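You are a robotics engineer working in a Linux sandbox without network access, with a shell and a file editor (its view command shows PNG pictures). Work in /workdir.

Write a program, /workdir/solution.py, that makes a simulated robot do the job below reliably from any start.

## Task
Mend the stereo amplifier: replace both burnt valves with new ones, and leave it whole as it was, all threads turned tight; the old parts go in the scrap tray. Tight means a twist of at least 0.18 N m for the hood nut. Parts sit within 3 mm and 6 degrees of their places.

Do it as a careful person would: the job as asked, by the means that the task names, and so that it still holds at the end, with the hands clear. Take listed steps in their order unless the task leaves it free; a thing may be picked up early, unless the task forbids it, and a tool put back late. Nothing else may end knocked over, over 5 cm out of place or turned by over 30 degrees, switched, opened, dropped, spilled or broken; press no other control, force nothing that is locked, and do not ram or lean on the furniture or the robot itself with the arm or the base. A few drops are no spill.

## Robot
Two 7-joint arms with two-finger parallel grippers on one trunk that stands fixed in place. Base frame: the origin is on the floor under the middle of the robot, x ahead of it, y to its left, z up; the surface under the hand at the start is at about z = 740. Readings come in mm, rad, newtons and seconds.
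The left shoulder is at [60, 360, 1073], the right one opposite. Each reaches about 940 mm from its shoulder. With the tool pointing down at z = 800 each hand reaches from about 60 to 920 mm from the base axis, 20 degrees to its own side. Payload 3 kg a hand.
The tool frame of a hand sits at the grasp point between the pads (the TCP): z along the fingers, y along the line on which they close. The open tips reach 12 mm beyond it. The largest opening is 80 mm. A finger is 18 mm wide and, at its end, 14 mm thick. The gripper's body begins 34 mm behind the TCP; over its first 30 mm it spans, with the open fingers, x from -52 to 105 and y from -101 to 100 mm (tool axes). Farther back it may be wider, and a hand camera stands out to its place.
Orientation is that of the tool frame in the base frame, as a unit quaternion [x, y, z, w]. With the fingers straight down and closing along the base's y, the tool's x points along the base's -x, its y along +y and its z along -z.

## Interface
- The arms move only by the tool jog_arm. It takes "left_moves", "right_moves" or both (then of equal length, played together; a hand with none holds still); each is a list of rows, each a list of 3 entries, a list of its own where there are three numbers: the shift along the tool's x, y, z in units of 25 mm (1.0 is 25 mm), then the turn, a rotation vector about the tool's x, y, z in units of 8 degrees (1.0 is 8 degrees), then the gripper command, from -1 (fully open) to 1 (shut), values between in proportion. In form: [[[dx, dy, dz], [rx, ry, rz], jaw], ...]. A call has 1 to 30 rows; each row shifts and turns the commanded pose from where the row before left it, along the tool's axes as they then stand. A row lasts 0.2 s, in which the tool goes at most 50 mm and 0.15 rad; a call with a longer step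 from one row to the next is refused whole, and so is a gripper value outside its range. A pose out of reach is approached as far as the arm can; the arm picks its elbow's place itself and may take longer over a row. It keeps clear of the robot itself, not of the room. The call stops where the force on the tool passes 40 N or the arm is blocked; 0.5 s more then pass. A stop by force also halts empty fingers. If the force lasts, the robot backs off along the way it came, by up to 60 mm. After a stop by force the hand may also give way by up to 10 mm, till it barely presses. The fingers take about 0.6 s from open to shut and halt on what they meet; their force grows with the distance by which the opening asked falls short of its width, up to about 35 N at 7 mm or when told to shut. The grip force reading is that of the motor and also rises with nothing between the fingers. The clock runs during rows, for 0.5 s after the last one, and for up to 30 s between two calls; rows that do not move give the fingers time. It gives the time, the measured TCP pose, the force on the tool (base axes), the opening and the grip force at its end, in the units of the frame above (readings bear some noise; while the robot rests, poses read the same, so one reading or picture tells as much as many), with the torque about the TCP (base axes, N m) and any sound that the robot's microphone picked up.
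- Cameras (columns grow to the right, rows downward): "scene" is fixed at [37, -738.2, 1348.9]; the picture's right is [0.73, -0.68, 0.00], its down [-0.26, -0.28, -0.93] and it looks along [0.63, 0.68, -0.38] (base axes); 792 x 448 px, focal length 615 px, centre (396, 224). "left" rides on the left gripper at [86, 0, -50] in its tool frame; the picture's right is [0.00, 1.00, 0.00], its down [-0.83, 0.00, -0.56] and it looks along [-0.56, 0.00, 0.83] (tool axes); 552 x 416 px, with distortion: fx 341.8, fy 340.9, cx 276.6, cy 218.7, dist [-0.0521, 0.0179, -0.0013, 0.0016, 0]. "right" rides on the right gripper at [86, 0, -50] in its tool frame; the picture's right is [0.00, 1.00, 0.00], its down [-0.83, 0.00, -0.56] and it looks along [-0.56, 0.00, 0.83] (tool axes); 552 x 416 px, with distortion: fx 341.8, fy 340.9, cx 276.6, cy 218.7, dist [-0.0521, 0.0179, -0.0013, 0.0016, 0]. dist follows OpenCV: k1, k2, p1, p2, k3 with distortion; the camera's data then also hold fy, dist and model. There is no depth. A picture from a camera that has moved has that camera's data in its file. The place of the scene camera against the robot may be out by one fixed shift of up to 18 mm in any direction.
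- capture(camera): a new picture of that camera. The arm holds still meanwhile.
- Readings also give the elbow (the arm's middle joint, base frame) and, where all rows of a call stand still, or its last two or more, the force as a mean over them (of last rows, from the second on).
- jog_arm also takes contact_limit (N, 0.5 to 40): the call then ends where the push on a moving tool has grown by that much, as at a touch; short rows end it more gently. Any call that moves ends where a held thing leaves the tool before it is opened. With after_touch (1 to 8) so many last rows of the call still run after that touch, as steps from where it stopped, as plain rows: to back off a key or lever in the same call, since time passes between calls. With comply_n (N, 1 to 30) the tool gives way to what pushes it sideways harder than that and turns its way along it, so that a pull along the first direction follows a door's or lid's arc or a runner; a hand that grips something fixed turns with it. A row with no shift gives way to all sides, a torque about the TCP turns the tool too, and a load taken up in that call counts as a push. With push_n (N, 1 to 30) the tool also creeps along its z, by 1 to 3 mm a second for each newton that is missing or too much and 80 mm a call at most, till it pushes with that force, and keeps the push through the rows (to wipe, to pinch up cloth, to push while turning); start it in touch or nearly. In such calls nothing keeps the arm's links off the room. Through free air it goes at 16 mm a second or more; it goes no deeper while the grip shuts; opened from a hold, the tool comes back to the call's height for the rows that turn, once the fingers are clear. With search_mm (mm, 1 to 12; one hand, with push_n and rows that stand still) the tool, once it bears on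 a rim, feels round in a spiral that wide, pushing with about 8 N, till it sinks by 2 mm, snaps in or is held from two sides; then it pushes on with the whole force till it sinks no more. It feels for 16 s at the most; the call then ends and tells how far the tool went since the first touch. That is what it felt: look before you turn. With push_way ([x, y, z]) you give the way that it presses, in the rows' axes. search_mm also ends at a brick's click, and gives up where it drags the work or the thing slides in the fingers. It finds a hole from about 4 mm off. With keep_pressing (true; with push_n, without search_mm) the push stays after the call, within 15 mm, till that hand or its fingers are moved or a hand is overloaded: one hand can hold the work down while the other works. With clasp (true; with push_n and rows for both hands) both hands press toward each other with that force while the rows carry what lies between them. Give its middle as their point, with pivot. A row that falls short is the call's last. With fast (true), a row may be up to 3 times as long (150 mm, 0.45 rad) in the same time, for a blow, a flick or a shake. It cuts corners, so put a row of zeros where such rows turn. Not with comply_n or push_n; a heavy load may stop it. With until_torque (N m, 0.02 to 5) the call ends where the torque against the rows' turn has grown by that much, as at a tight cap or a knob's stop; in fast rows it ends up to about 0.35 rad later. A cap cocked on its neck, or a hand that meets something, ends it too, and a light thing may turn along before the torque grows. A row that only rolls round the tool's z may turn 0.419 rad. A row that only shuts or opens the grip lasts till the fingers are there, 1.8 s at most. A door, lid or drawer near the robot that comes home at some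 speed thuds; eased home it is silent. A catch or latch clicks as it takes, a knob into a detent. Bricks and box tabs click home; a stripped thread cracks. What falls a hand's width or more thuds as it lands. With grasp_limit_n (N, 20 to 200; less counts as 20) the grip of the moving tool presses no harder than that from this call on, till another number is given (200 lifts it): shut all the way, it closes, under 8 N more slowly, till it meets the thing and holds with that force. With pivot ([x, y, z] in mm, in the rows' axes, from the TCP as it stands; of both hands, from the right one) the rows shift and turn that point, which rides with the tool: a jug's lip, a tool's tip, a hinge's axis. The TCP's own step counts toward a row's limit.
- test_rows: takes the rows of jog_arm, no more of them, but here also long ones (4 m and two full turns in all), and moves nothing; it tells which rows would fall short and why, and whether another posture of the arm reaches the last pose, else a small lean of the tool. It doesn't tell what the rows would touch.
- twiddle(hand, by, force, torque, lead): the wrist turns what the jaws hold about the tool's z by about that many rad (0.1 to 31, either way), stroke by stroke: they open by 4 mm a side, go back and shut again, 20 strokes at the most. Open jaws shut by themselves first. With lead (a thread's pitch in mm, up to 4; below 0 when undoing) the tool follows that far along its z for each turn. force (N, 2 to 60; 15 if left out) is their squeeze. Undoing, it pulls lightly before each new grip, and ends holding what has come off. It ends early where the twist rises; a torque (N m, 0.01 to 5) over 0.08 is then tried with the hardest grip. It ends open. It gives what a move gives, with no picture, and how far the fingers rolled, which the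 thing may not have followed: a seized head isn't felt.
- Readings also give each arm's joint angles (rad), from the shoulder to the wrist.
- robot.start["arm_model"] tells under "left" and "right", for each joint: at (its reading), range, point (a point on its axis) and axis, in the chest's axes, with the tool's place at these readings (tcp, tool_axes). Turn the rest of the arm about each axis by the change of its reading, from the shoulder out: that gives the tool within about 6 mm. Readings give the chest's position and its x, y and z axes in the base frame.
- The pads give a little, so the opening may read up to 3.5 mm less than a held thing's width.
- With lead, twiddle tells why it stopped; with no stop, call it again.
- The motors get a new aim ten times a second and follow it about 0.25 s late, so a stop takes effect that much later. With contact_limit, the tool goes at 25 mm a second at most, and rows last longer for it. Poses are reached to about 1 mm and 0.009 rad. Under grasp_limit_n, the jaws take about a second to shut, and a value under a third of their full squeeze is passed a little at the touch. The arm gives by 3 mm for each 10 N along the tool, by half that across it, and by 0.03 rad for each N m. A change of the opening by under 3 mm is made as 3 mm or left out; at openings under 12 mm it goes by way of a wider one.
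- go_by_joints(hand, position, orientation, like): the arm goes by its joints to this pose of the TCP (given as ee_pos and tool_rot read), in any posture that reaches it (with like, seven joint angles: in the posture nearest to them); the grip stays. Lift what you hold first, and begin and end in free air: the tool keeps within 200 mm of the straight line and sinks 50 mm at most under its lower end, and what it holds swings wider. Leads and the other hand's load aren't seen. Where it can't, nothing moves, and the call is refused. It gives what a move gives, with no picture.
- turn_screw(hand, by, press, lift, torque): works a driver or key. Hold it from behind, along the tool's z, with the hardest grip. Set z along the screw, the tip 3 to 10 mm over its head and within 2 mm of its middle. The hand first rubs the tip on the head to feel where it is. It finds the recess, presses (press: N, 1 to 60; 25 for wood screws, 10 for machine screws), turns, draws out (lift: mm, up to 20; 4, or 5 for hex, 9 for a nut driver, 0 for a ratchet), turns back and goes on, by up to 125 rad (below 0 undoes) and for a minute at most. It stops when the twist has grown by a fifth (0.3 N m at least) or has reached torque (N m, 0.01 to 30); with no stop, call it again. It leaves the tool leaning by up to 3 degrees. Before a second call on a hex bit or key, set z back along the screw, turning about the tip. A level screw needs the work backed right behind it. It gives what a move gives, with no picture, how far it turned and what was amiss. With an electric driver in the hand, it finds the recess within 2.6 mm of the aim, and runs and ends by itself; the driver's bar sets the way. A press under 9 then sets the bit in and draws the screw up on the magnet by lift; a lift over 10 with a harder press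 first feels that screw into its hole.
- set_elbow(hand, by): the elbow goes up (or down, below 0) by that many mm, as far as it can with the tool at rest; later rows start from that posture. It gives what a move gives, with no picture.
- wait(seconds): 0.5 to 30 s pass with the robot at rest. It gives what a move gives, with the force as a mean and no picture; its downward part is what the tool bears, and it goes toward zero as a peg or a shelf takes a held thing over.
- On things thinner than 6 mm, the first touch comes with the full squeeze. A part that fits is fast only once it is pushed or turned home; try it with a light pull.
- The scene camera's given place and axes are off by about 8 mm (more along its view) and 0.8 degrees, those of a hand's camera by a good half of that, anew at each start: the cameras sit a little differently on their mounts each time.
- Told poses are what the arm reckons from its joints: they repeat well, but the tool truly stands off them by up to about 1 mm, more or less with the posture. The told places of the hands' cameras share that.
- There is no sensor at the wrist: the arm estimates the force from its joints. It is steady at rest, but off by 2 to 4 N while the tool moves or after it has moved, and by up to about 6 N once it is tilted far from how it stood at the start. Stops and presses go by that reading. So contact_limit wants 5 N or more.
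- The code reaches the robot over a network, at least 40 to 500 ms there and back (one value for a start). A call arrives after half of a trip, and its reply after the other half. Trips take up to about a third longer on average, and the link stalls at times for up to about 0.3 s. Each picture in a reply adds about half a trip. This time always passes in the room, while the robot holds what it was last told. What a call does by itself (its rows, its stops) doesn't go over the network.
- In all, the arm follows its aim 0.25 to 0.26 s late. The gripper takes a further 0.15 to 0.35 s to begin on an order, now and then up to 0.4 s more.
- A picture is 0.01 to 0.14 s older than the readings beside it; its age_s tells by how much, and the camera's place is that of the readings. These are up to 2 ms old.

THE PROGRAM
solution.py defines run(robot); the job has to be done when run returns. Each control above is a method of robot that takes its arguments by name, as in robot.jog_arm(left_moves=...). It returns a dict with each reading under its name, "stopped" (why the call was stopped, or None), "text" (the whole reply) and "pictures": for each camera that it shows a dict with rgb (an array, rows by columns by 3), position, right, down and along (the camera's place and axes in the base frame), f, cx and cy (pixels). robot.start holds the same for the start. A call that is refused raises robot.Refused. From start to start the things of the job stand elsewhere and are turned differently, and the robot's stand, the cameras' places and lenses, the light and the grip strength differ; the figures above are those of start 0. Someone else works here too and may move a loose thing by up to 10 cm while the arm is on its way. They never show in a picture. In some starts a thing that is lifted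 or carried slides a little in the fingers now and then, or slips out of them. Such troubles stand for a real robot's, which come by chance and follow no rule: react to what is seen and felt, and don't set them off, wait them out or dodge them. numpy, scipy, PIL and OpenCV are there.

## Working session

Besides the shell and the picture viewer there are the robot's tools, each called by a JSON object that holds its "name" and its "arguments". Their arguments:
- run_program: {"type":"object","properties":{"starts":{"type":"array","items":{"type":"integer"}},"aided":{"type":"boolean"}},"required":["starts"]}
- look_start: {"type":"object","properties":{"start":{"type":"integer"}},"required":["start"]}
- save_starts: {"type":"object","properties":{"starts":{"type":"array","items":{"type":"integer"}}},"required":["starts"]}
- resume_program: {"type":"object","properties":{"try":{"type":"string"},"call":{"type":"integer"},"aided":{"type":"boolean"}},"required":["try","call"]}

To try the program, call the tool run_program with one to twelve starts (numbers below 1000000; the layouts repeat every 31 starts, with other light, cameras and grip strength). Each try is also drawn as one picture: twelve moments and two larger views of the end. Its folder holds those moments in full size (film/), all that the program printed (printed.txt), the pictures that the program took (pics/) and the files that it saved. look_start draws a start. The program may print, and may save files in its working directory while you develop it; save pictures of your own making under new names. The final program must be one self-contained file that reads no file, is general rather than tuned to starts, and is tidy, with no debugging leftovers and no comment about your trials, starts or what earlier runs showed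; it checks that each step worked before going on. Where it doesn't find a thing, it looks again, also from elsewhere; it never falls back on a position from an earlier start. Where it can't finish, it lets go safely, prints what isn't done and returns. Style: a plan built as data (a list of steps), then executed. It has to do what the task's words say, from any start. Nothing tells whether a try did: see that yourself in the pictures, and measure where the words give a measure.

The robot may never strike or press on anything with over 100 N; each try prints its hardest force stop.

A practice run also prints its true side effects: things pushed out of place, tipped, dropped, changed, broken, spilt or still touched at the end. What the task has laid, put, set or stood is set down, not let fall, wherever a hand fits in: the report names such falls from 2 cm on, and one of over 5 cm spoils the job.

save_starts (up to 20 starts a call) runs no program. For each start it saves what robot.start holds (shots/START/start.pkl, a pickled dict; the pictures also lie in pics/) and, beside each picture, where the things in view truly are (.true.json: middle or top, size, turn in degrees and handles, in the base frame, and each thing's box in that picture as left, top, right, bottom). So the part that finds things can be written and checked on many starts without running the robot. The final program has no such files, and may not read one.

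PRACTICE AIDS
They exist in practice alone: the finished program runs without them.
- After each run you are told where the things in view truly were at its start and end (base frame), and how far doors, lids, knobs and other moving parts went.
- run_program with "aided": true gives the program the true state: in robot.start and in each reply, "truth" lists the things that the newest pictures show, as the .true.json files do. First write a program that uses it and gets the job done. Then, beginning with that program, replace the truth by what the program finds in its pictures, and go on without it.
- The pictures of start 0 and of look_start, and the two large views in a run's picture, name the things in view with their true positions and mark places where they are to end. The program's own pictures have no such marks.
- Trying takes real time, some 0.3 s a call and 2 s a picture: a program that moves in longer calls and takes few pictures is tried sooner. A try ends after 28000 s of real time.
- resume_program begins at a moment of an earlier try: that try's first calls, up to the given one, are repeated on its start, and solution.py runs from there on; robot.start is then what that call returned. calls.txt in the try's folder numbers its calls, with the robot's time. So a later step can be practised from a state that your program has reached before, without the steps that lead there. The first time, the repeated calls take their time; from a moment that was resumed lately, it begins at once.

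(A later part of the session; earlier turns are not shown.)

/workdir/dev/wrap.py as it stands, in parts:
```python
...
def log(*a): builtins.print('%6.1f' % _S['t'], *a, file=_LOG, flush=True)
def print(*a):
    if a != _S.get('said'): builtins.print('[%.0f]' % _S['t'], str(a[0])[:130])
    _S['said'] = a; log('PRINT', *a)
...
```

```bash
cd /workdir; cat parts/60_steps.py
```

```text
# ---------------------------------------------------------------- handling things

# Degrees from upright at which a kind may be let go on the mat, the best first; it then settles by itself.
TILTS = {NEW: (92, 70, 50), BURNT: (92, 70, 50), NUT: (0, 15, 30, 90, 105), HOOD: (0,)}


class Job(Workshop):
    first_views = ()                         # the pictures from which the bench is placed

    def plan(self, thing, goals, rank, limit=25, hands=None):
        """The cheapest way for either hand to bring the thing to a goal; or None."""
        plans = [plan_move(hand, thing, goals, grasps(thing.kind, rank), self.obstacles(hand, thing), limit)
                 for hand in hands or self.hands]
        return min(filter(None, plans), key=lambda plan: plan.cost + 0.7 * plan.hand.parked, default=None)

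    def free_places(self, thing, tilt):
        return free_places(thing, self.bench, self.around(thing), tilt)

    def plan_halt(self, thing, goals):
        """A move to a place on the mat from which the thing can be taken on to a goal; failing that, to any."""
        hands = [h for h in self.hands
                 if plan_move(h, thing, [(thing.pose, 0)], grasps(thing.kind, MAKESHIFT), self.obstacles(h, thing))]
        for tilt in TILTS[thing.kind] if hands else ():
            places, plans = self.free_places(thing, tilt), []
            for hand in hands if tilt == TILTS[thing.kind][0] else ():
                near = [(a, cost) for a, cost in places if np.linalg.norm((a.p - hand.chain.shoulder)[:2]) < 790]
                halts = sum((plan_halts(h, thing.kind, near, goals, self.obstacles(h, thing)) for h in self.hands), [])
                plans.append(self.plan(thing, halts, MAKESHIFT, hands=[hand]))
            plan = min(filter(None, plans), key=lambda plan: plan.cost, default=None)
            plan = plan or self.plan(thing, places, MAKESHIFT, hands=hands)
            if plan:
                return plan
        return None

    def approach(self, hand, thing, pick):
        """Looks at the thing from close by and sets the fingers round it; False if it has moved too far for that."""
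        self.calibrate(hand)
        grasp, things = pick.goal.inverse() @ pick.tool, self.obstacles(hand, thing)
        width, was = pick.grasp.width, thing.pose
        self.travel(hand, pick.tool @ Pose(-STAND_OFF * Z))
        hand.grip(width + 22)
        view, fitted = hand.look(), thing in self.fitted.values()
        if fitted:
            self.track(self.amp, [view], STEADY)
        if not self.track(thing, [view], SEATED if fitted else RESTING):
            thing.known = False
            return False
        tool = thing.pose @ grasp
        room = {play: clearance([tool, tool @ Pose(-15 * Z)], things, width + play).min() for play in (22, 14, 9, 5)}
        if thing.off(was)[0] > 8 or thing.off(was)[1] > 8 or room[5] < -0.7:
            return False
        hand.opening = width + next((play for play in room if room[play] > min(3, room[5] - 0.5)), 5)
        hand.follow([tool @ Pose(-STAND_OFF * Z)] * 3)
        hand.move(tool, 6, contact_limit=8)
        if apart(hand.pose, tool)[0] > 4:
            hand.snags.append(tool)
            self.back_off(hand, -hand.aim.axis)
            raise Trouble(f"the hand met something on its way to the {thing.kind.name}")
        return True

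    def lift(self, hand, thing, width):
        """Shuts the fingers on the thing and lifts it."""
        hand.grip(0)
        if not width - 4.5 < hand.width < width + 5:
            hand.grip(width + 10)
            self.back_off(hand, -hand.aim.axis)
            raise Trouble(f"the fingers did not close on the {thing.kind.name}")
        held = hand.pose.inverse() @ thing.pose
        held = swung(held, held.p * (1, 0, 1), unit(held.axis * (1, 0, 1)))
        hand.load, hand.hold = thing, Grasp(held.inverse(), hand.width, 0)
        self.unseat(thing)
        self.back_off(hand, Z, LIFT)

    def fetch(self, thing, goals, rank=FIRM):
        """Gets the thing into a hand, in a grip that suits one of the goals; gives the hand and that stance."""
        for _ in range(8):
            if not thing.known:
                self.find(thing)
            direct = self.plan(thing, goals(), rank, 6 if thing.kind is NEW else 25)
            plan = direct or self.plan_halt(thing, goals())
            if not plan:
                break
            if self.approach(plan.hand, thing, plan.pick):
                self.lift(plan.hand, thing, plan.pick.grasp.width)
                if direct:
                    return plan.hand, plan.place
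                self.lay_down(plan.hand, plan.place)
        raise Trouble(f"no grip on the {thing.kind.name} was found")

    def hover(self, hand, place, height, base=None):
        """Holds the load over its goal and looks at both; gives the tool's pose that puts it there."""
        thing, goal = hand.load, place.goal
        self.travel(hand, place.tool.shifted(height * Z))
        view = hand.look()
        if self.track(thing, [view], IN_HAND * (0.25 if thing is self.nut else 1, 1, 1, 1, 1, 1), hand.pose):
            hand.hold = hand.hold._replace(tool=thing.pose.inverse() @ hand.pose)
        elif base is self.amp:
            raise Trouble(f"the {thing.kind.name} is not clearly seen in the hand")
        if base:
            was = base.pose
            if not self.track(base, [view], STEADY):
                base.known = False
                raise Trouble(f"the {base.kind.name} is not where it was")
            goal = base.pose @ was.inverse() @ goal
        tool = (swung(thing.pose, goal.p, goal.axis) if thing.kind.turned else goal) @ hand.hold.tool
        if apart(tool, place.tool)[1] > 20 or clearance([tool], self.obstacles(hand), hand.width)[0] < -2:
            raise Trouble(f"the {thing.kind.name} has slid too far in the fingers")
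        hand.move(tool.shifted(height * Z), 10)
        return tool

    def release(self, hand):
        """Opens the fingers as far as there is room, and draws them back."""
        width, things = hand.width, self.obstacles(hand)
        hand.let_go(width + next((play for play in (16, 10) if clearance([hand.aim], things, width + play)[0] > 2), 6))
        self.back_off(hand, -hand.aim.axis)

    def lay_down(self, hand, place, base=None):
        """Lowers the load till it touches, and lets go."""
        thing = hand.load
        tool = self.hover(hand, place, LIFT + 4 if base else 30, base)
        hand.move(tool.shifted(30 * Z), 10)
        hand.move(tool.shifted(-5 * Z), 3, contact_limit=5)
        if hand.pose.p[2] > tool.p[2] + 12:
            self.back_off(hand, Z)
            self.review(place.goal.p)
            raise Trouble(f"something is in the way of the {thing.kind.name}")
        hand.move(hand.pose.shifted(0.5 * Z), 3)
        self.release(hand)
        thing.known = False
        if not base:
            view = hand.look()
            thing.known = self.track(thing, [view], RESTING) or self.spot(thing, [view], thing.pose.p, 70)

    def review(self, point):
        """Looks over a part of the mat and notes where the loose things there are now."""
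        views = self.views_over(point)
        for thing in (self.tray, self.holder, self.hood, self.nut, *self.new, *self.burnt.values()):
            loose = thing not in self.fitted.values() and all(hand.load is not thing for hand in self.hands)
            if loose and views and (not thing.known or np.linalg.norm(thing.pose.p - point) < 130):
                if not (thing.known and self.track(thing, views, STEADY)):
                    self.spot(thing, views, point, 190)

    def set_aside(self, hand):
        """Puts down what the hand holds: a burnt valve in the tray, anything else on the mat."""
        thing = hand.load
        if thing.kind is BURNT:
            if not self.tray.known:
                self.find(self.tray)
            for place in stances(hand, BURNT, tray_places(self.tray, self.around()), [hand.hold], self.obstacles(hand)):
                return self.lay_down(hand, place, self.tray)
        for tilt in TILTS[thing.kind]:
            for place in stances(hand, thing.kind, self.free_places(thing, tilt), [hand.hold], self.obstacles(hand)):
                return self.lay_down(hand, place)
        raise Trouble(f"there is no place to put the {thing.kind.name}")

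    def recover(self):
        """After a mishap: frees the hands, and finds the amplifier anew if its place is in doubt."""
        for hand in self.hands:
            hand.aim = hand.pose
            if hand.load:
                hand.move(hand.aim.shifted(15 * Z), 8)
                self.set_aside(hand)
            elif hand.width < 20:
                hand.grip(40)
        if self.amp.pose and not self.amp.known:
            self.find(self.amp)

    # ------------------------------------------------------------ the steps of the job

    def find_amplifier(self):
        if self.first_views:
            self.withdraw()
            views = [View(self.robot.capture(camera="scene")["pictures"]["scene"])]
            views += self.views_of(self.hands[1], vec(620, -50, MAT_HEIGHT + 48), 420, 1)
        else:
            pictures = self.robot.start["pictures"]
            views = [View(pictures["scene"])] + [View(pictures[h.name], h.mount, h.width) for h in self.hands]
        self.first_views = views
        poses = search(AMP, views, area(200, 1000, -800, 800, MAT_HEIGHT + 48, 12), UPRIGHT, HABITS[AMP].jitter)
        if not poses:
            raise Trouble("the amplifier is nowhere to be seen")
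        self.amp.pose, self.amp.known = poses[0], True
        for name, part in self.fitted.items():
            part.pose, part.known = self.seat(name), True
        self.find_bench(views)
        self.calibrate(self.nearest_hands(self.amp.pose((0, 100, 0)))[0])

    def find_bench(self, views):
        middles = self.amp.pose(area(-100, 130, -260, 260, 0, 10))
        self.bench.pose = hone(BENCH, views, middles, np.tile(self.amp.pose.R, (len(middles), 1, 1)),
                               vec(6, 6, 0, 0, 0, 0.5))[0]
        self.bench.known = True

    def survey(self, side):
        """Looks over one end of the mat for the loose things."""
        point = self.bench.pose((0, 260 * side, 10))
        views = self.views_over(point)
        self.find_bench(self.first_views + views)
        self.first_views += views
        for thing in (self.tray, self.holder, *self.new):
            if not thing.known:
                self.spot(thing, views, point, 190)

    def check_loose_things(self):
        for thing in (self.tray, *self.new):
            if not thing.known:
                self.find(thing)

    def at_nut(self):
        """Sets the fingers round the nut on its post; gives the hand, or None if the nut was not there."""
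        plan = self.plan(self.nut, [(self.nut.pose, 0)], USUAL)
        if not plan:
            raise Trouble("the nut is out of reach")
        if self.approach(plan.hand, self.nut, plan.pick):
            return plan.hand
        self.find(self.nut)
        return None

    def unscrew_nut(self):
        for _ in range(8):
            if self.nut not in self.fitted.values():
                return
            hand = self.at_nut()
            if hand and "come off" in hand.twiddle(self.nut, -31):
                self.nut.pose = Pose(hand.pose((0, 0, 7.5)))
                self.lift(hand, self.nut, 26)
                self.set_aside(hand)
            elif hand:
                self.back_off(hand, Z)
        raise Trouble("the nut does not come off")

    def take_off_hood(self):
        if self.hood in self.fitted.values():
            self.lay_down(*self.fetch(self.hood, lambda: self.free_places(self.hood, 0)))

    def in_tray(self, thing):
        middle = self.tray.pose.inverse()(thing.pose.p)
        return thing.known and (abs(middle[:2]) < TRAY.high[:2] - 12).all() and middle[2] < 45

    def scrap(self, socket):
        valve = self.burnt[socket]
        for _ in range(3):
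            if valve not in self.fitted.values():
                self.review(self.tray.pose((0, 0, 20)))
            for thing in (self.tray, valve):
                if not thing.known:
                    self.find(thing)
            if self.in_tray(valve):
                return
            self.lay_down(*self.fetch(valve, lambda: tray_places(self.tray, self.around(valve))), self.tray)
        raise Trouble("the burnt valve is not in the tray")

    def check_seat(self, hand, thing, name):
        """Looks whether the thing that was just let go sits in its seat."""
        seat_, self.fitted[name] = self.seat(name), thing
        thing.known = self.track(thing, [hand.look()], np.full(6, 2.0))
        if not thing.known or abs(thing.pose.p[2] - seat_.p[2]) > 3 or max(thing.off(seat_) / vec(5, 6)) > 1:
            self.unseat(thing)
            raise Trouble(f"the {thing.kind.name} does not sit in its place")
        thing.pose = seat_

    def plug_in(self, socket):
        spare = [valve for valve in self.new if valve not in self.fitted.values()]
        def goals():
            return [(self.seat(socket), 0)]
        def effort(valve):
            plan = valve.known and (self.plan(valve, goals(), FIRM, 6) or self.plan_halt(valve, goals()))
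            return plan.cost if plan else np.inf
        valve = min(spare, key=effort) if len(spare) > 1 else spare[0]
        hand, place = self.fetch(valve, goals)
        for _ in range(3):
            tool = self.hover(hand, place, 28, self.amp)
            hand.move(tool.shifted(15 * Z), 4, contact_limit=6)
            hand.press(22, 4)
            if "snap" in hand.reply.get("heard", "") or valve.off(self.seat(socket))[0] < 3:
                self.release(hand)
                return self.check_seat(hand, valve, socket)
            hand.move(tool.shifted(28 * Z), 6)
            place = place._replace(goal=self.seat(socket), tool=tool)
        raise Trouble("the valve does not go into its socket")

    def lower_on_post(self, thing, name, rest):
        """Brings the thing down over the post till it stands that far above its seat; gives the hand, still shut."""
        hand, place = self.fetch(thing, lambda: [(self.seat(name).shifted(rest * Z), 0)], USUAL)
        for _ in range(3):
            tool = self.hover(hand, place, 24, self.amp)
            hand.move(tool.shifted(-3 * Z), 3, contact_limit=5)
            if hand.pose.p[2] > tool.p[2] + 3:
                hand.press(8, 3)
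            if hand.pose.p[2] < tool.p[2] + 3:
                return hand
            hand.move(tool.shifted(24 * Z), 6)
            place = place._replace(goal=self.seat(name).shifted(rest * Z), tool=tool)
        raise Trouble(f"the {thing.kind.name} does not go over the post")

    def put_on_hood(self):
        hand = self.lower_on_post(self.hood, "hood", 0)
        self.release(hand)
        self.check_seat(hand, self.hood, "hood")

    def screw_on_nut(self):
        for _ in range(6):
            if self.nut in self.fitted.values():
                hand, by = self.at_nut(), 31
            else:
                hand, by = self.lower_on_post(self.nut, "hood nut", 6), 12
                self.fitted["hood nut"] = self.nut
            if hand:
                stopped = hand.twiddle(self.nut, by, torque=0.3)
                self.back_off(hand, Z)
                if "torque asked" in stopped:
                    return self.check_seat(hand, self.nut, "hood nut")
        raise Trouble("the nut does not get tight")

    def withdraw(self):
        for hand in sorted(self.hands, key=lambda hand: hand.parked):
            self.park(hand)


PLAN = [("find the amplifier", Job.find_amplifier),
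        ("look over the left end of the mat", Job.survey, 1),
        ("look over the right end of the mat", Job.survey, -1),
        ("find the scrap tray and the new valves", Job.check_loose_things),
        ("unscrew the hood nut and set it aside", Job.unscrew_nut),
        ("take off the hood and set it aside", Job.take_off_hood),
        ("put the right burnt valve in the scrap tray", Job.scrap, "right socket"),
        ("put the left burnt valve in the scrap tray", Job.scrap, "left socket"),
        ("plug a new valve into the right socket", Job.plug_in, "right socket"),
        ("plug a new valve into the left socket", Job.plug_in, "left socket"),
        ("put the hood back on", Job.put_on_hood),
        ("screw the hood nut on tight", Job.screw_on_nut),
        ("take the hands clear", Job.withdraw)]
ATTEMPTS = 5


def attempt(job, what, action, *args):
    """Does a step, tidying up and trying anew after each mishap; tells whether it got done."""
    for n in range(ATTEMPTS):
        try:
            if n:
                job.recover()
            action(job, *args)
            return True
        except (Trouble, job.robot.Refused) as trouble:
            print(f"While trying to {what}: {trouble}.")
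    return False


def run(robot):
    job = Job(robot)
    for n, step in enumerate(PLAN):
        if not attempt(job, *step):
            attempt(job, "let go and take the hands clear", lambda job: (job.recover(), job.withdraw()))
            print("Not done: " + "; ".join(what for what, *_ in PLAN[n:]) + ".")
            return
    print("The amplifier is mended.")
```

```bash
cd /workdir; cat dev/wrap.py dev/mk.sh dev/chaos.py dev/brief.sh dev/ed.py dev/h.py dev/lib.py dev/p4.py dev/stats.py
```

```text
# ================================================================ development logging
import builtins, pickle, time, traceback, sys as _sys
_LOG = open('log.txt', 'w')
_S = dict(t=0, n=0, truth=[], call=0, t0=time.time(), cpu=time.process_time())
np.set_printoptions(precision=1, suppress=True, linewidth=200)
def log(*a): builtins.print('%6.1f' % _S['t'], *a, file=_LOG, flush=True)
def print(*a):
    if a != _S.get('said'): builtins.print('[%.0f]' % _S['t'], str(a[0])[:130])
    _S['said'] = a; log('PRINT', *a)
_CHAOS = {}
def _chaos(k):
    if _S.get('fuse') is None or 'push_n' in k: return
    name = 'left' if 'left_moves' in k else 'right'; hand = _S['job'].hands[name == 'right']; rows = k[name + '_moves']
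    if not hand.load: _S['fuse'] = None; return
    n = _S['fuse']; _S['fuse'] -= len(rows)
    if n >= len(rows): return
    _S['fuse'] = None; rows = [list(r) for r in rows[:n + 3]]
    for r in rows[n:]: r[2] = float(1 - min(hand.width + 12, 80) / 40)
    k[name + '_moves'] = rows + [[[0, 0, 0], [0, 0, 0], rows[-1][2]]] * min(3, 30 - len(rows)); k.pop('contact_limit', None)
    return True
def _light(job, r, x, h, t, w):
    key = (_S.get('step'), t.kind.name); rng = _S.setdefault('rng', np.random.default_rng(int(abs(job.amp.pose.p[:2]).sum() * 100)))
    _S['fuse'] = None
    if key not in _S and rng.random() < _CHAOS.get(_S.get('step'), _CHAOS.get(t.kind.name, 0)): _S[key] = 1; _S['fuse'] = int(rng.integers(0, 16)); log('  FUSE', _S['fuse'])
class Proxy:
    def __init__(s, r): s.r, s.start, s.Refused = r, r.start, r.Refused
    def __getattr__(s, name):
        def call(**k):
            drop = _chaos(k) if name == 'jog_arm' else None
            try: r = getattr(s.r, name)(**k)
            except s.Refused as e: log('   REFUSED', name, e); raise
            if drop: r['stopped'] = 'CHAOS: the held thing left the tool'
            _S['call'] += 1; _S['t'] = r.get('time_s', _S['t'])
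            if r.get('truth'): _S['truth'] = r['truth']
            if name == 'capture': _S['pic'] = r['pictures'][k['camera']]
            o = {a: (len(b) if a.endswith('moves') else b) for a, b in k.items() if a != 'push_way'}
            if name == 'test_rows':
                if 'every row is in reach' not in r['text']: log('   test_rows', r['text'][:300].replace('\n', ' '))
            elif name != 'capture':
                h = k.get('hand') or ('left' if 'left_moves' in k else 'right')
                if r.get('stopped') or r.get('heard') or name != 'jog_arm' or len(o) > 1 or np.linalg.norm(r[h + '_ft_force']) > 8:
                    log('   #%d' % _S['call'], name, o, np.array(r[h + '_ee_pos']), 'F', np.array(r[h + '_ft_force']), 'w', r[h + '_width'], 'q', np.array(r[h + '_joint angles']), '|', r.get('stopped'), '|', r.get('heard', ''), r.get('fingers rolled', ''))
            return r
        return call
_NAMES = {'amplifier': 'stereo amplifier', 'nut': 'hood nut', 'hood': 'valve hood', 'tray': 'scrap tray', 'holder': 'valve holder', 'bench': 'kit board'}
_MID = {'amplifier': (28, 0, 69), 'hood': (0, 0, -10.5), 'tray': (0, 0, 17.5), 'holder': (0, 0, 10), 'bench': (0, 0, -4)}
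def _desc(t):
    if t.pose is None: return t.kind.name + ' none'
    p = t.pose(_MID.get(t.kind.name, (0, 0, 0))); tilt = np.degrees(np.arccos(np.clip(t.pose.axis[2], -1, 1)))
    s = f'{t.kind.name} {p} tilt {tilt:.1f} ' + (f'dir {np.degrees(np.arctan2(t.pose.axis[1], t.pose.axis[0])):.0f}' if t.kind.turned else f'yaw {t.pose.yaw:.1f}')
    c = [a for a in _S['truth'] if a['name'] == _NAMES.get(t.kind.name, t.kind.name) and 'centre' in a]
    if c:
        a = min(c, key=lambda a: np.linalg.norm(p - a['centre'])); s += f" ERR {p - a['centre']} (true tilt {a.get('tilt')} yaw {a.get('yaw')})"
    return s
def _draw(v, things, name):
    im = np.clip(np.exp(v.image) - 20, 0, 255)[..., ::-1].astype(np.uint8); S = 2
    im = cv2.resize(im, None, fx=S, fy=S, interpolation=cv2.INTER_CUBIC)
    for P, _ in [outline(t, v, things) for t in things] + ([outline(Thing(v.fingers, v.tool), v, None)] if v.fingers else []):
        for p in v.project(P)[0]: cv2.circle(im, tuple(np.round(((p + .5) * S - .5) * 8).astype(int)), 8, (255, 255, 0), -1, cv2.LINE_AA, 3)
    cv2.imwrite(name, im, [cv2.IMWRITE_JPEG_QUALITY, 88])
def _state(job): return [(t.kind.name, t.known, None if t.pose is None else (t.pose.p, t.pose.R)) for t in job.things]
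_look = Hand.look
def look(self):
    v = _look(self); _S['n'] += 1; v.n = _S['n']; job = _S['job']
    pic = dict(_S['pic']); pic['rgb'] = cv2.imencode('.png', pic['rgb'])[1]
    pickle.dump(dict(pic=pic, mount=(self.mount.p, self.mount.R), width=self.width, bias=self.bias, truth=_S['truth'], state=_state(job), hand=self.name,
                     load=self.load and job.things.index(self.load), fitted={k: job.things.index(t) for k, t in job.fitted.items()}), open('v%03d.pkl' % v.n, 'wb'))
    log('  look', v.n, self.name, '#%d' % _S['call'], self.pose.p, 'axis', np.round(self.pose.axis * 100).astype(int), 'w', self.width, 'q', self.joints)
    return v
Hand.look = look
_fit, _rate = fit, rate
def fit(*a, **k):
    r = _fit(*a, **k); _S['fit'] = ' '.join('%.2f/%d' % x for x in r)
    if _sys._getframe(1).f_code.co_name == 'calibrate': log('    fit', _S['fit'])
    return r
def _wrap(cls, name, before=None, after=None):
    f = getattr(cls, name)
    def g(self, *a, **k):
        x = before(self, *a, **k) if before else None
        r = f(self, *a, **k)
        if after: after(self, r, x, *a, **k)
        return r
    setattr(cls, name, g)
def _settled(job, r, was, thing, pose, views, *a, **k):
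    c = _rate(thing.kind, r[1].p[None], r[1].R[None], views, 1.5)
    log('    settle %.2f' % r[0], _S['fit'], 'c %.2f' % c[1][0], _desc(Thing(thing.kind, r[1])))
def _shown(job, r, was, thing, views, *a, **k):
    log('   %s' % ('seen' if r else 'NOT SEEN'), _desc(thing), 'moved %.1f mm %.1f deg' % thing.off(was) if was and thing.pose else '')
    for v in views:
        if hasattr(v, 'n'): _draw(v, [t for t in job.things if t.known or t is thing and t.pose], 'a%03d.jpg' % v.n)
_wrap(Workshop, 'settle', None, _settled)
for _n in ('track', 'spot'): _wrap(Workshop, _n, lambda j, t, *a, **k: t.pose, _shown)
_wrap(Workshop, 'sight', None, lambda j, r, x, t, *a: log('   sight %.2f' % r[0], _desc(Thing(t.kind, r[1]))))
_wrap(Workshop, 'find', lambda j, t: log(' FIND', _desc(t)), lambda j, r, x, t: _shown(j, True, None, t, r))
_wrap(Job, 'review', lambda j, p: log(' review', p))
def _cal(job, r, was, hand):
    if not was: log('  calibrated', hand.name, hand.calibrated, hand.mount.p, np.degrees(Rotation.from_matrix(hand.mount.R).as_rotvec()), 'bias', hand.bias, _desc(job.amp))
_wrap(Workshop, 'calibrate', lambda j, h: h.calibrated, _cal)
_wrap(Workshop, 'change_posture', lambda j, h, g, t: log('  POSTURE', h.name, h.aim.p, g.p, h.joints))
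_wrap(Job, 'find_bench', None, lambda j, *a: log('  ', _desc(j.bench), '|', _desc(j.amp)))
def _lean(g): return np.degrees(np.arctan2(g.tool.axis[0], -g.tool.axis[2]))
_wrap(Job, 'approach', lambda j, h, t, pick: log(' approach', h.name, _desc(t), 'lean %.0f cost %.1f' % (_lean(pick.grasp), pick.cost), pick.grasp.tool.p), lambda j, r, *a: log('  approach ->', r))
_wrap(Job, 'lift', None, lambda j, r, x, h, t, w: log('  lifted, width', h.width))
_wrap(Job, 'lift', None, _light)
_wrap(Job, 'hover', lambda j, h, place, *a, **k: log(' hover', h.name, place.goal.p, 'cost %.1f' % place.cost), lambda j, r, x, h, place, *a, **k: log('  hover ->', r.p - place.tool.p, '%.1f deg' % apart(r, place.tool)[1]))
_wrap(Job, 'release', lambda j, h: log('  release', _desc(h.load) if h.load else None, 'w', h.width))
_wrap(Job, 'check_seat', None, lambda j, r, x, h, t, n: log('  seated', n, '%.1f mm %.1f deg' % t.off(j.seat(n))))
_wrap(Job, 'recover', lambda j: log(' recover'))
_wrap(Job, '__init__', None, lambda j, *a: _S.update(job=j))
_way = Workshop.way
def way(self, hand, goal, things):
    r = _way(self, hand, goal, things)
    if r is None:
        start = hand.aim; q, ok, _ = hand.chain.solve([start, goal])
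        load = hand.load and Thing(hand.load.kind, hand.hold.tool.inverse())
        log('  NO WAY', hand.name, start.p, start.axis, goal.p, goal.axis, 'joints', hand.joints, 'model', q[0], q[1], ok, hand.ease([start, goal], things),
            {t.kind.name: clearance([start, goal], [t], hand.width, load, 20.0) for t in things if clearance([start, goal], [t], hand.width, load, 20.0).min() < 15})
    return r
Workshop.way = way
def _P(a): return None if a is None else (a.p.tolist(), a.R.tolist())
def _U(a): return None if a is None else Pose(*a)
def _save(job, step):
    ix = job.things.index
    pickle.dump(dict(step=step, n=_S['n'], call=_S['call'], things=[(t.known, _P(t.pose)) for t in job.things], fitted={k: ix(t) for k, t in job.fitted.items()},
                     start={k: _S['start'][k] for k in ('arm_model', 'chest position', 'chest axes')},
                     hands=[dict(mount=_P(h.mount), bias=h.bias.tolist(), aim=_P(h.aim), opening=float(h.opening), parked=h.parked, calibrated=h.calibrated,
                                 load=h.load and ix(h.load), hold=h.hold and (_P(h.hold.tool), h.hold.width)) for h in job.hands]), open('state%03d.pkl' % _S['call'], 'wb'))
_attempt, _run = attempt, run
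def attempt(job, what, *a):
    names = [s[0] for s in PLAN]
    if what in names:
        if _RESUME and names.index(what) < _RESUME['step']: return True
        if names.index(what) > 3: _save(job, names.index(what))
    _S['step'] = what; log('STEP', what, '#%d' % _S['call']); return _attempt(job, what, *a)
def _restore(job, *a):
    R = _RESUME
    for t, (known, pose) in zip(job.things, R['things']): t.known, t.pose = known, _U(pose)
    job.fitted = {k: job.things[i] for k, i in R['fitted'].items()}
    for h, d in zip(job.hands, R['hands']):
        h.mount, h.bias, h.aim, h.opening, h.parked, h.calibrated = _U(d['mount']), np.array(d['bias']), _U(d['aim']), d['opening'], d['parked'], d['calibrated']
        h.load = d['load'] and job.things[d['load']]; h.hold = d['hold'] and Grasp(_U(d['hold'][0]), d['hold'][1], 0)
        h.note(_S['start'])
    _S.update(n=R['n'], call=R['call'])
def run(robot):
    px = Proxy(robot); px.start = _S['start'] = dict(robot.start)
    _S['truth'] = robot.start.get('truth') or []
    if _RESUME:
        px.start.update(_RESUME['start'])
        blank = dict(position=(0, 0, 0), right=X, down=Y, along=Z, f=300, cx=20, cy=20, rgb=np.zeros((40, 40, 3)))
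        px.start['pictures'] = dict(left=blank, right=blank, scene=blank)
        _wrap(Job, '__init__', None, _restore)
    else: pickle.dump(px.start, open('start.pkl', 'wb'))
    try: _run(px)
    except Exception: log(traceback.format_exc()); builtins.print(traceback.format_exc()[-600:])
    builtins.print('robot %.0f s, real %.0f s, cpu %.0f s, %d calls, %d looks' % (_S['t'], time.time() - _S['t0'], time.process_time() - _S['cpu'], _S['call'], _S['n']))
_RESUME = None
#!/bin/sh
cd /workdir
if [ "$1" = final ]; then cat parts/*.py > solution.py; else cat parts/*.py dev/wrap.py > solution.py; fi
if [ -f "$1" ]; then python -c "import pickle;print('_RESUME =',pickle.load(open('$1','rb')))" >> solution.py; fi
if [ -n "$2" ]; then cat "$2" >> solution.py; fi
python -c "exec(open('solution.py').read().replace(\"open('log.txt', 'w')\",'None'))" && wc -l solution.py
_CHAOS = {'nut': 0.6, 'burnt valve': 0.5, 'new valve': 0.5, 'hood': 0.8, 'take off the hood and set it aside': 0.3}
#!/bin/sh
# short view of a log: brief.sh run [from [to]]
awk -v a=${2:-0} -v b=${3:-99999} '$1>=a && $1<=b' /workdir/runs/$1/log.txt | grep -v "settle\|  look \|approach -> True\|lifted\|seated" | sed -e "s/ (true tilt/ (t/; s/{'[a-z]*_moves': /{/; s/stopped in row \([0-9]*\) ([a-z]* hand): /@\1 /; s/the force on the tool changed.*/TOUCH/; s/; the commanded pose.*|/ |/; s/ q \[[^]]*\]//; s/  */ /g" | cut -c1-${W:-170}
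def sub(p,a,b):
    p='/workdir/'+p; s=open(p).read(); assert s.count(a)==1,(p,a,s.count(a)); open(p,'w').write(s.replace(a,b))
def between(p,a,b,new):
    p='/workdir/'+p; s=open(p).read(); assert s.count(a)==1,(p,a,s.count(a)); i=s.index(a); j=s.index(b,i+1) if b else len(s); open(p,'w').write(s[:i]+new+s[j:])
exec(open('/workdir/dev/lib.py').read())
NAMES = {'amplifier': 'stereo amplifier', 'nut': 'hood nut', 'hood': 'valve hood', 'tray': 'scrap tray', 'holder': 'valve holder', 'bench': 'kit board'}
MID = {'amplifier': (28, 0, 69), 'hood': (0, 0, -10.5), 'tray': (0, 0, 17.5), 'holder': (0, 0, 10), 'bench': (0, 0, -4)}
class H0:
    load=None
def ortho(R): return Rotation.from_matrix(R).as_matrix()
def load(f):
    """a job as it stood at this look, and the view"""
    d=pickle.load(open(f,'rb')); pic=dict(d['pic']); pic['rgb']=cv2.imdecode(pic['rgb'],1)
    v=View(pic,Pose(*d['mount']),d['width'],d['bias']); v.truth=d['truth']; v.name=f[-22:-4]
    J=Job.__new__(Job); global Hand
    keep=Hand; Hand=lambda *a:H0(); Job.__init__(J,None); Hand=keep
    for t,(n,k,p) in zip(J.things,d['state']):
        t.pose=p and Pose(p[0],ortho(p[1])); t.known=k
    J.fitted={k:J.things[i] for k,i in d['fitted'].items()}
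    J.hand=J.hands[d['hand']=='right']; J.hand.load=d['load'] and J.things[d['load']]; J.hand.pose=v.tool
    return J,v
def trues(v,kind): return [a for a in v.truth if a['name']==NAMES.get(kind.name,kind.name) and 'centre' in a]
def tilt(t): return angle_between(t.pose.axis,Z)
def err(t,v):
    c=trues(v,t.kind)
    if not c or t.pose is None: return vec(99,99,99),99
    p=t.pose(MID.get(t.kind.name,(0,0,0))); a=min(c,key=lambda a:np.linalg.norm(p-a['centre']))
    return p-a['centre'],tilt(t)-a['tilt']
def label(kind,a,views,others):
    c=vec(*a['centre']); R=np.array([turn(Z,d)@turn(Y,a['tilt']) for d in range(0,360,3)])
    e,col=rate(kind,np.tile(c,(len(R),1)),R,views,2); t=Thing(kind,Pose(c,R[(e+.3*col).argmax()]))
    s=fit(views,[([t],Pose(c),vec(1,1,.7,.7,.7,2))],others,4)[0]; return t,s
def files(pat): return sorted(glob.glob(f'/workdir/runs/{pat}/v[0-9]*.pkl'))
import glob,pickle,time,json,sys,os
for f in sorted(glob.glob('/workdir/parts/*.py')): exec(compile(open(f).read().replace('        self.low = (self.solids','        self.groups = list(edges); self.low = (self.solids'),f,'exec'))
np.set_printoptions(precision=2, suppress=True, linewidth=170)
def angle_between(a,b): return np.degrees(np.arccos(np.clip(np.dot(unit(a), unit(b)), -1, 1)))
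def level(x,y,z,yaw): return Pose((x,y,z),turn(Z,yaw))
def along(p,axis): return swung(Pose(),p,unit(axis))
def loadv(f,mount=Pose()):
    d=pickle.load(open(f,'rb')); p=d['pic']; r=d['read']
    h=min(('left','right'),key=lambda h:np.linalg.norm(np.array(r.get(h+'_ee_pos',(1e4,0,0)))-p['position']))
    v=View(p,mount,r.get(h+'_width',80.0)); v.truth=r.get('truth'); v.name=f; return v
def truths(s):
    T={}
    for c in ('scene','left','right'):
        for t in json.load(open(f'/workdir/shots/{s%31}/pics/000_{c}.true.json'))['things']: T[(t['name'],tuple(t.get('centre',t.get('top'))))]=t
    return list(T.values())
def trueamp(s):
    t=[t for t in truths(s) if t['name']=='hood nut'][0]; return level(*t['centre'][:2],748,t['yaw']+90)
def world(s):
    A=trueamp(s); T=lambda k,*p:Thing(k,A@Pose(p))
    return dict(amp=T(AMP,0,0,0),hood=T(HOOD,0,0,125),nut=T(NUT,0,0,133),b0=T(BURNT,0,-42,86),b1=T(BURNT,0,42,86),bench=T(BENCH,55,0,0),wall=T(SIDE_WALL,55,0,0),back=T(BACK,55,0,0),tray=T(TRAY,25,-280,0),holder=T(HOLDER,15,260,0))
def six(P): return np.r_[P.p,np.degrees(Rotation.from_matrix(P.R).as_rotvec())]
def draw(v,things,S=1,fing=True,others=None):
    im=np.clip(np.exp(v.image)-20,0,255)[...,::-1].astype(np.uint8); im=cv2.resize(im,None,fx=S,fy=S,interpolation=cv2.INTER_CUBIC)
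    L=[outline(t,v,things if others is None else others) for t in things]+([outline(Thing(v.fingers,v.tool),v,None)] if fing and v.fingers else [])
    for P,_ in L:
        for p in v.project(P)[0]: cv2.circle(im,tuple(np.round(((p+.5)*S-.5)*8).astype(int)),8,(255,255,0),-1,cv2.LINE_AA,3)
    return im
def sheet(ims,cols,out='/workdir/v/a.png'):
    H=max(i.shape[0] for i in ims);W=max(i.shape[1] for i in ims)
    ims=[cv2.copyMakeBorder(i,0,H-i.shape[0],0,W-i.shape[1],0) for i in ims]
    while len(ims)%cols: ims.append(ims[0]*0)
    cv2.imwrite(out,np.vstack([np.hstack(ims[i:i+cols]) for i in range(0,len(ims),cols)]))

SETS=[(14,31,'r'),(14,31,'l'),(14,32,'r'),(14,32,'l'),(14,49,'r')]+[(15,s,h) for s in(39,45,60,58) for h in 'rl']
def views(r,s,h,mount=Pose()): return [loadv(f,mount) for f in sorted(glob.glob(f'/workdir/runs/{r:03d}_start{s}/{h}[0-9]*.pkl'),key=lambda f:(len(f),f))]
def calibrated():
    C=pickle.load(open('/workdir/v/cal.pkl','rb')); out={}
    for k in SETS:
        V=views(*k)
        for v,(p,R,sl) in zip(V,C[k]): v.mount=Pose(p,R); v.slack=sl
        out[k]=V
    return out
def groupfit(name,data,reach=8,ringy=True):
    """data: list of (view, thing, others); fits a displacement for each edge group"""
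    n=len(data[0][1].kind.groups)
    for g in range(n):
        Js,Os,Ss=[],[],[]
        for v,t,others in data:
            E=t.kind.groups[g]; k=Kind('g',t.kind.solids,[E],turned=t.kind.turned)
            P,T=outline(Thing(k,t.pose),v,others)
            if not len(P): continue
            px,_,loc=v.project(P); N=v.across(loc,T); flat=N*v.focal/loc[:,2:]
            pull=np.c_[flat,-np.sum(flat*loc[:,:2],1)/loc[:,2]]@v.camera.R.T@t.pose.R
            L=t.pose.inverse()(P); c=np.zeros(3) if t.kind.turned else E[:,:3].mean(0); rad=unit((L-c)*(1,1,0)+1e-9)
            isring=np.ptp(E[:,3:6],axis=0).max()>0.5 or t.kind.turned
            Js.append(np.c_[pull*((0,0,1) if t.kind.turned else 1),np.sum(pull*rad,1)*isring]); o,s=v.steps(px,N,reach); Os.append(o); Ss.append(s)
        if not Js: continue
        J,O,S=map(np.concatenate,(Js,Os,Ss)); x=np.zeros(4)
        for blur in np.geomspace(reach/2,.7,25):
            l=S*np.exp(-.5*((O-(J@x)[:,None])/blur)**2); w=l.sum(1)/(l.sum(1)+.25); tg=(l*O).sum(1)/(l.sum(1)+1e-9)
            H=J.T@(w[:,None]*J)+np.eye(4)*w.sum()*.003; x=np.linalg.solve(H,J.T@(w*tg))
        sup=(S*(abs(O-(J@x)[:,None])<1.2)).max(1).mean(); E=data[0][1].kind.groups[g]
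        print(name,g,'at',E[:,:3].mean(0).round(1),'d',x,'n',len(J),'sup %.2f'%sup)
class Fake:
    def __init__(s,n): s.start=pickle.load(open(f'/workdir/shots/{n%31}/start.pkl','rb'))
def desc(p):
    if not p: return 'none'
    g=p.pick.grasp.tool; lean=np.degrees(np.arctan2(g.axis[0],-g.axis[2])); back=-g.p[0]/g.axis[0] if abs(g.axis[0])>.01 else 0
    q=p.hand.chain.solve([p.pick.tool,p.place.tool])[0]
    return f'{p.hand.name[0]} {p.cost:.1f} (pick {p.pick.cost:.1f}) lean {lean:.0f} z {(g.p+back*g.axis)[2]:.0f} back {back:.0f} side {np.degrees(np.arcsin(p.pick.tool.R[2,1])):.0f} q567 {q[0,4:].round(1)} {q[1,4:].round(1)}'
def idle(h): return Thing(IDLE_ARM,Pose((380,-h.side*400,1080),DOWN))
def bestp(ps): return min([p for p in ps if p],key=lambda p:p.cost,default=None)
__name__='x'
exec(open('/workdir/dev/p3.py').read())
class Refused(Exception): pass
Fake.Refused=Refused
def follow(self,poses,**o):
    if 'contact_limit' in o and self.load and len(poses)>8: poses=poses[:-1]
    if self.load and len(poses)>3 and not o and abs(poses[-1].p[:2]-poses[0].p[:2]).max()>50: OUT.append('z'+'-'.join('%d'%(a.p[2]-748) for a in poses[::max(len(poses)//5,1)]))
    self.parked=False; self.aim=self.pose=poses[-1]; self.joints=self.chain.solve(poses[-1:])[0][0]; STAT['rows']+=len(poses)
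    if 'contact_limit' in o and self.load and poses[-1].p[2]<poses[0].p[2] and self.load.kind is not NEW: pass
    self.width=self.opening if self.opening else {NUT:26,HOOD:44}.get(STAT['thing'].kind,28)
    if self.load: self.load.pose=self.pose@self.hold.tool.inverse()
    return ''
Hand.follow=follow; Hand.reaches=lambda s,p:True; Hand.look=lambda s:None
def tw(self,nut,by,**o):
    self.reply={'fingers rolled':0}; self.load=None
    return 'come off' if by<0 else 'torque asked'
Hand.twiddle=tw
def press(self,f,s): self.reply={'heard':'snap'}; self.follow([self.aim.shifted(-15*Z)])
Hand.press=press
def track(self,thing,views,spread,frame=None):
    if frame is None and thing.kind in(NEW,BURNT) and thing.pose.p[2]<790 and spread is RESTING and STAT.get('laid') is thing:
        thing.pose=swung(thing.pose,vec(*thing.pose.p[:2],768 if thing.kind is BURNT else 763.5),unit(thing.pose.axis*(1,1,0))); STAT['laid']=None
    elif frame is None and STAT.get('laid') is thing: thing.pose=thing.pose.shifted(1.5*Z); STAT['laid']=None
    return True
Job.track=track
def review(self,p):
    n=len(self.views_over(p))
    if n<2: OUT.append(f'review {n}')
    for t in self.burnt.values():
        if not t.known: t.known=track(self,t,None,RESTING)
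Job.review=review
def cal(self,h):
    if not h.calibrated:
        h.calibrated=True; n=len(self.views_of(h,self.amp.pose((0,0,90)),240,3))
        if n<3: OUT.append(f'cal {h.name} {n}')
Job.calibrate=cal
def cs(self,h,t,n): t.pose=self.seat(n); self.fitted[n]=t
Job.check_seat=cs
def cp(self,h,goal,things): OUT.append(f'POSTURE {h.name} {h.aim.p.round()} {goal.p.round()}'); h.aim=h.pose=Pose(vec(*goal.p[:2],1048),goal.R)
Job.change_posture=cp
_ap=Job.approach
def ap(self,h,t,pick):
    STAT['thing']=t; g=pick.grasp.tool; lean=np.degrees(np.arctan2(g.axis[0],-g.axis[2]))
    r=_ap(self,h,t,pick); OUT.append(f'{t.kind.name[:3]}:{h.name[0]}{lean:.0f}/{pick.cost:.1f}'+('' if r else '!')); return r
Job.approach=ap
_ld=Job.lay_down
def ld(self,h,place,base=None):
    STAT['laid']=h.load; OUT.append(f'>{self.amp.pose.inverse()(place.goal.p)[:2].round().astype(int).tolist()}{place.cost:.1f}'); _ld(self,h,place,base)
Job.lay_down=ld
for s in eval(sys.argv[1]):
    J=mkjob(s); OUT=[]; STAT={'rows':0}; t=time.time()
    for side in(1,-1):
        n=len(J.views_over(J.bench.pose((0,260*side,10))))
        if n<2: OUT.append(f'survey {side} {n}')
    for step in PLAN[4:]:
        try: step[1](J,*step[2:])
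        except Trouble as e: OUT.append(f'TROUBLE {step[0]}: {e}'); break
    print(s,STAT['rows'],'%.0fs'%(time.time()-t),*OUT,flush=True)
# scores of track / sight by kind and context
import re,sys,glob,collections
import numpy as np
S=collections.defaultdict(list)
for pat in sys.argv[1:]:
  for f in sorted(glob.glob(f'/workdir/runs/{pat}/log.txt')):
    ctx='';sc=[]
    for l in open(f):
        w=l.split()
        if len(w)<3 : continue
        if w[1] in('approach','hover','release','review','FIND','STEP') and w[2]!='->': ctx=w[1]
        if w[1]=='settle': sc.append(float(w[2])); cnt=w[3]
        if w[1]=='sight':
            m=re.search(r'ERR \[([^\]]*)\]',l); e=np.linalg.norm([float(x) for x in m.group(1).split()]) if m else 99
            S[w[3],'sight','true' if e<6 else 'false'].append(float(w[2])); sc=[]
        if w[1] in('seen','NOT') and sc:
            m=re.search(r'ERR \[([^\]]*)\]',l); e=np.linalg.norm([float(x) for x in m.group(1).split()]) if m else 99
            S[w[2] if w[1]=='seen' else w[3],ctx,'true' if e<6 else 'false'].append(max(sc)); sc=[]
for k in sorted(S):
    v=sorted(S[k]); print(*k,len(v),'low',v[:6],'med %.2f'%np.median(v),'high',v[-3:])
```

View /workdir/start0/pics/000_scene.png

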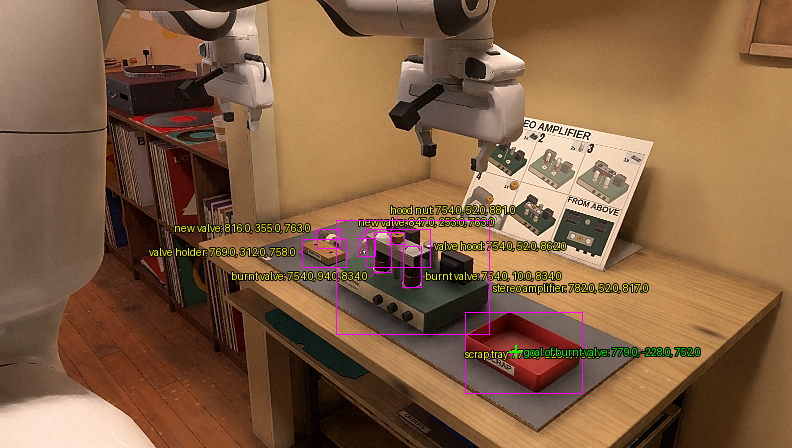

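```bash
cd /workdir; cat dev/p3.py; W=220 dev/brief.sh 021_start21 440 660 | head -80
```

```text
exec(open('/workdir/dev/lib.py').read())
VV=pickle.load(open('v/allvalves.pkl','rb'))
def mkjob(s):
    J=Job(Fake(s)); W=world(s)
    for t,w in((J.amp,'amp'),(J.bench,'bench'),(J.tray,'tray'),(J.holder,'holder'),(J.nut,'nut'),(J.hood,'hood'),(J.burnt['left socket'],'b1'),(J.burnt['right socket'],'b0')): t.pose=W[w].pose; t.known=True
    for t,a in zip(J.new,VV[s]): t.pose=Pose(*a); t.known=True
    return J
if __name__=='__main__':
  for s in eval(sys.argv[1]):
    J=mkjob(s); A=J.amp.pose.inverse()
    for t in (J.nut,J.hood,J.burnt['right socket'],J.burnt['left socket']):
        t0=time.time(); G=tray_places(J.tray,J.around(t)) if t.kind is BURNT else J.free_places(t)
        p=J.plan(t,G,FIRM if t is not J.nut else USUAL)
        print(s,t.kind.name,len(G),desc(p),p and A(p.place.goal.p).round(),p and round(angle_between(p.place.goal.axis,Z)),'%.1fs'%(time.time()-t0),flush=True)
        if p: t.pose=p.place.goal if t.kind is not BURNT else swung(p.place.goal,vec(*p.place.goal.p[:2],768),unit(p.place.goal.axis*(1,1,0)))
        else: t.known=False
 444.1 seen amplifier [681.3 -48.6 817.2] tilt 0.0 yaw 0.4 ERR [-0.7 -0.6 0.2] (t 0 yaw -90.0) moved 1.7 mm 0.2 deg
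 444.1 seen burnt valve [652.5 -6.1 834.4] tilt 0.0 dir -102 ERR [-1.5 -0.1 0.4] (t 0 yaw -90.0) moved 0.9 mm 0.0 deg
 448.9 #137 jog_arm {10, 'contact_limit': 8} [652.7 -4.3 863.1] F [ 1.8 0. -0.9] w 50.0 | None | 
 452.4 #139 jog_arm {5} [653.4 -4.8 906.7] F [ 0.4 0.1 -1.7] w 27.7 | None | pop 
 452.4 FUSE 8
 452.4 hover right [ 714.5 -326.6 785.5] cost 5.1
 457.1 #142 jog_arm {14} [ 686.4 -163.3 1026.8] F [-0.9 1. 0.5] w 39.7 | CHAOS: the held thing left the tool | thud 
 457.1 PRINT While trying to put the left burnt valve in the scrap tray: the burnt valve slipped out of the fingers.
 457.1 recover
 457.1 review [ 678.5 -328.4 767.7]
 467.3 seen tray [ 678.2 -328.6 764.9] tilt 0.0 yaw 0.1 ERR [-0.8 -0.6 -0.1] (t 0 yaw -90.0) moved 0.4 mm 0.0 deg
 467.3 sight 0.44 burnt valve [ 487. -347. 755.3] tilt 57.4 dir -55 ERR [-168. -29. -12.7] (t 92 yaw -31.0)
 467.3 NOT SEEN burnt valve [ 686.6 -179.7 1002.1] tilt 29.1 dir 93 ERR [ -4.4 -80.7 189.1] (t 92 yaw -34.0) moved 0.0 mm 0.0 deg
 467.3 seen burnt valve [ 654.4 -319.2 767. ] tilt 92.0 dir 107 ERR [-0.6 -1.2 -1. ] (t 92 yaw -31.0) moved 0.5 mm 0.0 deg
 467.3 FIND burnt valve [ 686.6 -179.7 1002.1] tilt 29.1 dir 93 ERR [ -4.4 -80.7 189.1] (t 92 yaw -34.0)
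 478.6 sight 1.00 burnt valve [690. -99.6 812.9] tilt 92.0 dir 55 ERR [-1. -0.6 -0.1] (t 92 yaw -34.0)
 478.6 seen burnt valve [690. -99.6 812.9] tilt 92.0 dir 55 ERR [-1. -0.6 -0.1] (t 92 yaw -34.0) 
 478.6 approach left burnt valve [690. -99.6 812.9] tilt 92.0 dir 55 ERR [-1. -0.6 -0.1] (t 92 yaw -34.0) lean -105 cost 4.1 [ 9.7 0. -22.6]
 507.1 seen burnt valve [ 690. -100.6 812.3] tilt 92.0 dir 55 ERR [-1. -1.6 -0.7] (t 92 yaw -34.0) moved 1.2 mm 0.1 deg
 512.3 #167 jog_arm {10, 'contact_limit': 8} [ 675. -117.7 829.1] F [ 0.2 -0.8 0.6] w 41.0 | @10 TOUCH
 514.2 PRINT While trying to put the left burnt valve in the scrap tray: the hand met something on its way to the burnt valve.
 514.2 recover
 515.7 review [ 678.2 -328.6 767.4]
 533.5 seen tray [ 678.3 -328.4 765.1] tilt 0.0 yaw 0.1 ERR [-0.7 -0.4 0.1] (t 0 yaw -90.0) moved 0.3 mm 0.1 deg
 533.5 seen burnt valve [ 654.4 -319. 767.2] tilt 92.0 dir 107 ERR [-0.6 -1. -0.8] (t 92 yaw -31.0) moved 0.3 mm 0.3 deg
 533.5 approach right burnt valve [ 690. -100.6 812.3] tilt 92.0 dir 55 ERR [-1. -1.6 -1.7] (t 92 yaw -33.0) lean 105 cost 5.1 [-12.6 0. -23.4]
 552.5 seen burnt valve [691.2 -98.9 813.2] tilt 92.0 dir 55 ERR [ 0.2 0.1 -0.8] (t 92 yaw -33.0) moved 2.3 mm 0.2 deg
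 557.9 #186 jog_arm {10, 'contact_limit': 8} [ 676.2 -115.3 829.7] F [-0.4 0.4 1.9] w 37.0 | @10 TOUCH
 559.9 PRINT While trying to put the left burnt valve in the scrap tray: the hand met something on its way to the burnt valve.
 559.9 recover
 559.9 review [ 678.3 -328.4 767.6]
 570.3 seen tray [ 678.2 -328.1 765.3] tilt 0.0 yaw 0.1 ERR [-0.8 -0.1 0.3] (t 0 yaw -90.0) moved 0.4 mm 0.0 deg
 570.3 seen burnt valve [ 654.4 -319.1 767.4] tilt 92.0 dir 106 ERR [-0.6 -1.1 -0.6] (t 92 yaw -31.0) moved 0.2 mm 0.5 deg
 570.3 approach left burnt valve [691.2 -98.9 813.2] tilt 92.0 dir 55 ERR [ 0.2 0.1 -0.8] (t 92 yaw -33.0) lean -105 cost 8.7 [ 9.7 0. -22.6]
 597.0 seen burnt valve [ 689.7 -100.8 812.1] tilt 92.0 dir 55 ERR [-1.3 -1.8 -1.9] (t 92 yaw -33.0) moved 2.7 mm 0.3 deg
 602.4 #204 jog_arm {10, 'contact_limit': 8} [ 675.4 -119.6 828.6] F [ 0.2 -1.2 -0.3] w 40.9 | @10 TOUCH
 604.4 PRINT While trying to put the left burnt valve in the scrap tray: the hand met something on its way to the burnt valve.
 604.4 recover
 604.4 review [ 678.2 -328.1 767.8]
 622.0 seen tray [ 678.4 -328.5 764.9] tilt 0.0 yaw 0.1 ERR [-0.6 -0.5 -0.1] (t 0 yaw -90.0) moved 0.6 mm 0.1 deg
 622.0 seen burnt valve [ 654.5 -319.1 766.9] tilt 92.0 dir 107 ERR [-0.5 -1.1 -1.1] (t 92 yaw -31.0) moved 0.5 mm 0.3 deg
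 622.0 approach right burnt valve [ 689.7 -100.8 812.1] tilt 92.0 dir 55 ERR [-1.3 -1.8 -1.9] (t 92 yaw -33.0) lean 120 cost 5.2 [ -8.7 0. -25. ]
 640.9 seen burnt valve [691.2 -98.7 813.6] tilt 92.0 dir 55 ERR [ 0.2 0.3 -0.4] (t 92 yaw -33.0) moved 2.9 mm 0.2 deg
 646.1 #222 jog_arm {10, 'contact_limit': 8} [ 677.1 -122.5 830.5] F [-1.6 0.3 1. ] w 36.9 | @10 TOUCH
 648.0 PRINT While trying to put the left burnt valve in the scrap tray: the hand met something on its way to the burnt valve.
 648.0 STEP let go and take the hands clear #223
 648.0 recover
 653.2 PRINT Not done: put the left burnt valve in the scrap tray; plug a new valve into the right socket; plug a new valve into the left socket; put the hood back on; screw the hood nut on tight; take the hands clear.
```

```bash
cd /workdir; grep "  look " runs/021_start21/log.txt | awk '$1>470 && $1<650' | cut -c1-150; python - <<'E'
import cv2,glob
import numpy as np
fs=[l.split()[2] for l in open('runs/021_start21/log.txt') if '  look ' in l and 470<float(l.split()[0])<650]
print(fs)
E
```

```text
 472.8   look 25 right #154 [ 625.8 -179.6 1001.8] axis [   0    0 -100] w 0.0 q [ 0.1  0.2  0.2  2.  -0.1  0.9  0.3]
 478.6   look 26 right #158 [ 717.1 -232.6 1001.7] axis [   0    0 -100] w 0.0 q [-0.2  0.5  0.4  1.6 -0.2  1.1 -1.8]
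 507.1   look 27 left #165 [ 661.6 -122.9  873.9] axis [ 23  11 -97] w 54.0 q [ 0.4  1.   0.6  1.2 -0.8  1.1 -1.1]
 527.7   look 28 right #175 [ 617.  -327.8  999.4] axis [   0    0 -100] w 40.0 q [-0.5  0.1  0.6  2.1 -0.1  0.9  0.1]
 533.5   look 29 right #179 [ 708.6 -380.9 1001.2] axis [   0   -1 -100] w 40.0 q [-0.7  0.5  0.8  1.7 -0.4  1.1 -1.9]
 552.5   look 30 right #184 [ 661.3 -124.5  878.9] axis [ 23  11 -97] w 54.0 q [-0.1  0.5  0.5  2.  -0.5  0.4 -0.3]
 564.5   look 31 right #191 [ 647.9 -381.5 1001.2] axis [   0    0 -100] w 37.0 q [-0.6  0.2  0.6  2.  -0.2  1.  -1. ]
 570.3   look 32 right #195 [ 647.7 -276.4 1001.4] axis [   0    0 -100] w 37.0 q [-0.3  0.2  0.5  2.  -0.1  1.   1.3]
 597.0   look 33 left #202 [ 662.9 -122.6  874.6] axis [ 23  11 -97] w 54.0 q [ 0.4  1.   0.6  1.2 -0.8  1.1 -1.1]
 616.1   look 34 right #211 [ 616.7 -329.  1001.5] axis [   0    0 -100] w 37.0 q [-0.2  0.1  0.3  2.1 -0.   0.9  0.1]
 622.0   look 35 right #215 [ 707.8 -381.8 1001.6] axis [   0    0 -100] w 37.0 q [-0.4  0.4  0.4  1.8 -0.2  1.  -2. ]
 640.9   look 36 right #220 [ 666.  -147.9  869.3] axis [ 18  45 -88] w 54.0 q [-0.2  0.6  0.6  2.1  0.4  0.3 -1.1]
['25', '26', '27', '28', '29', '30', '31', '32', '33', '34', '35', '36']
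```

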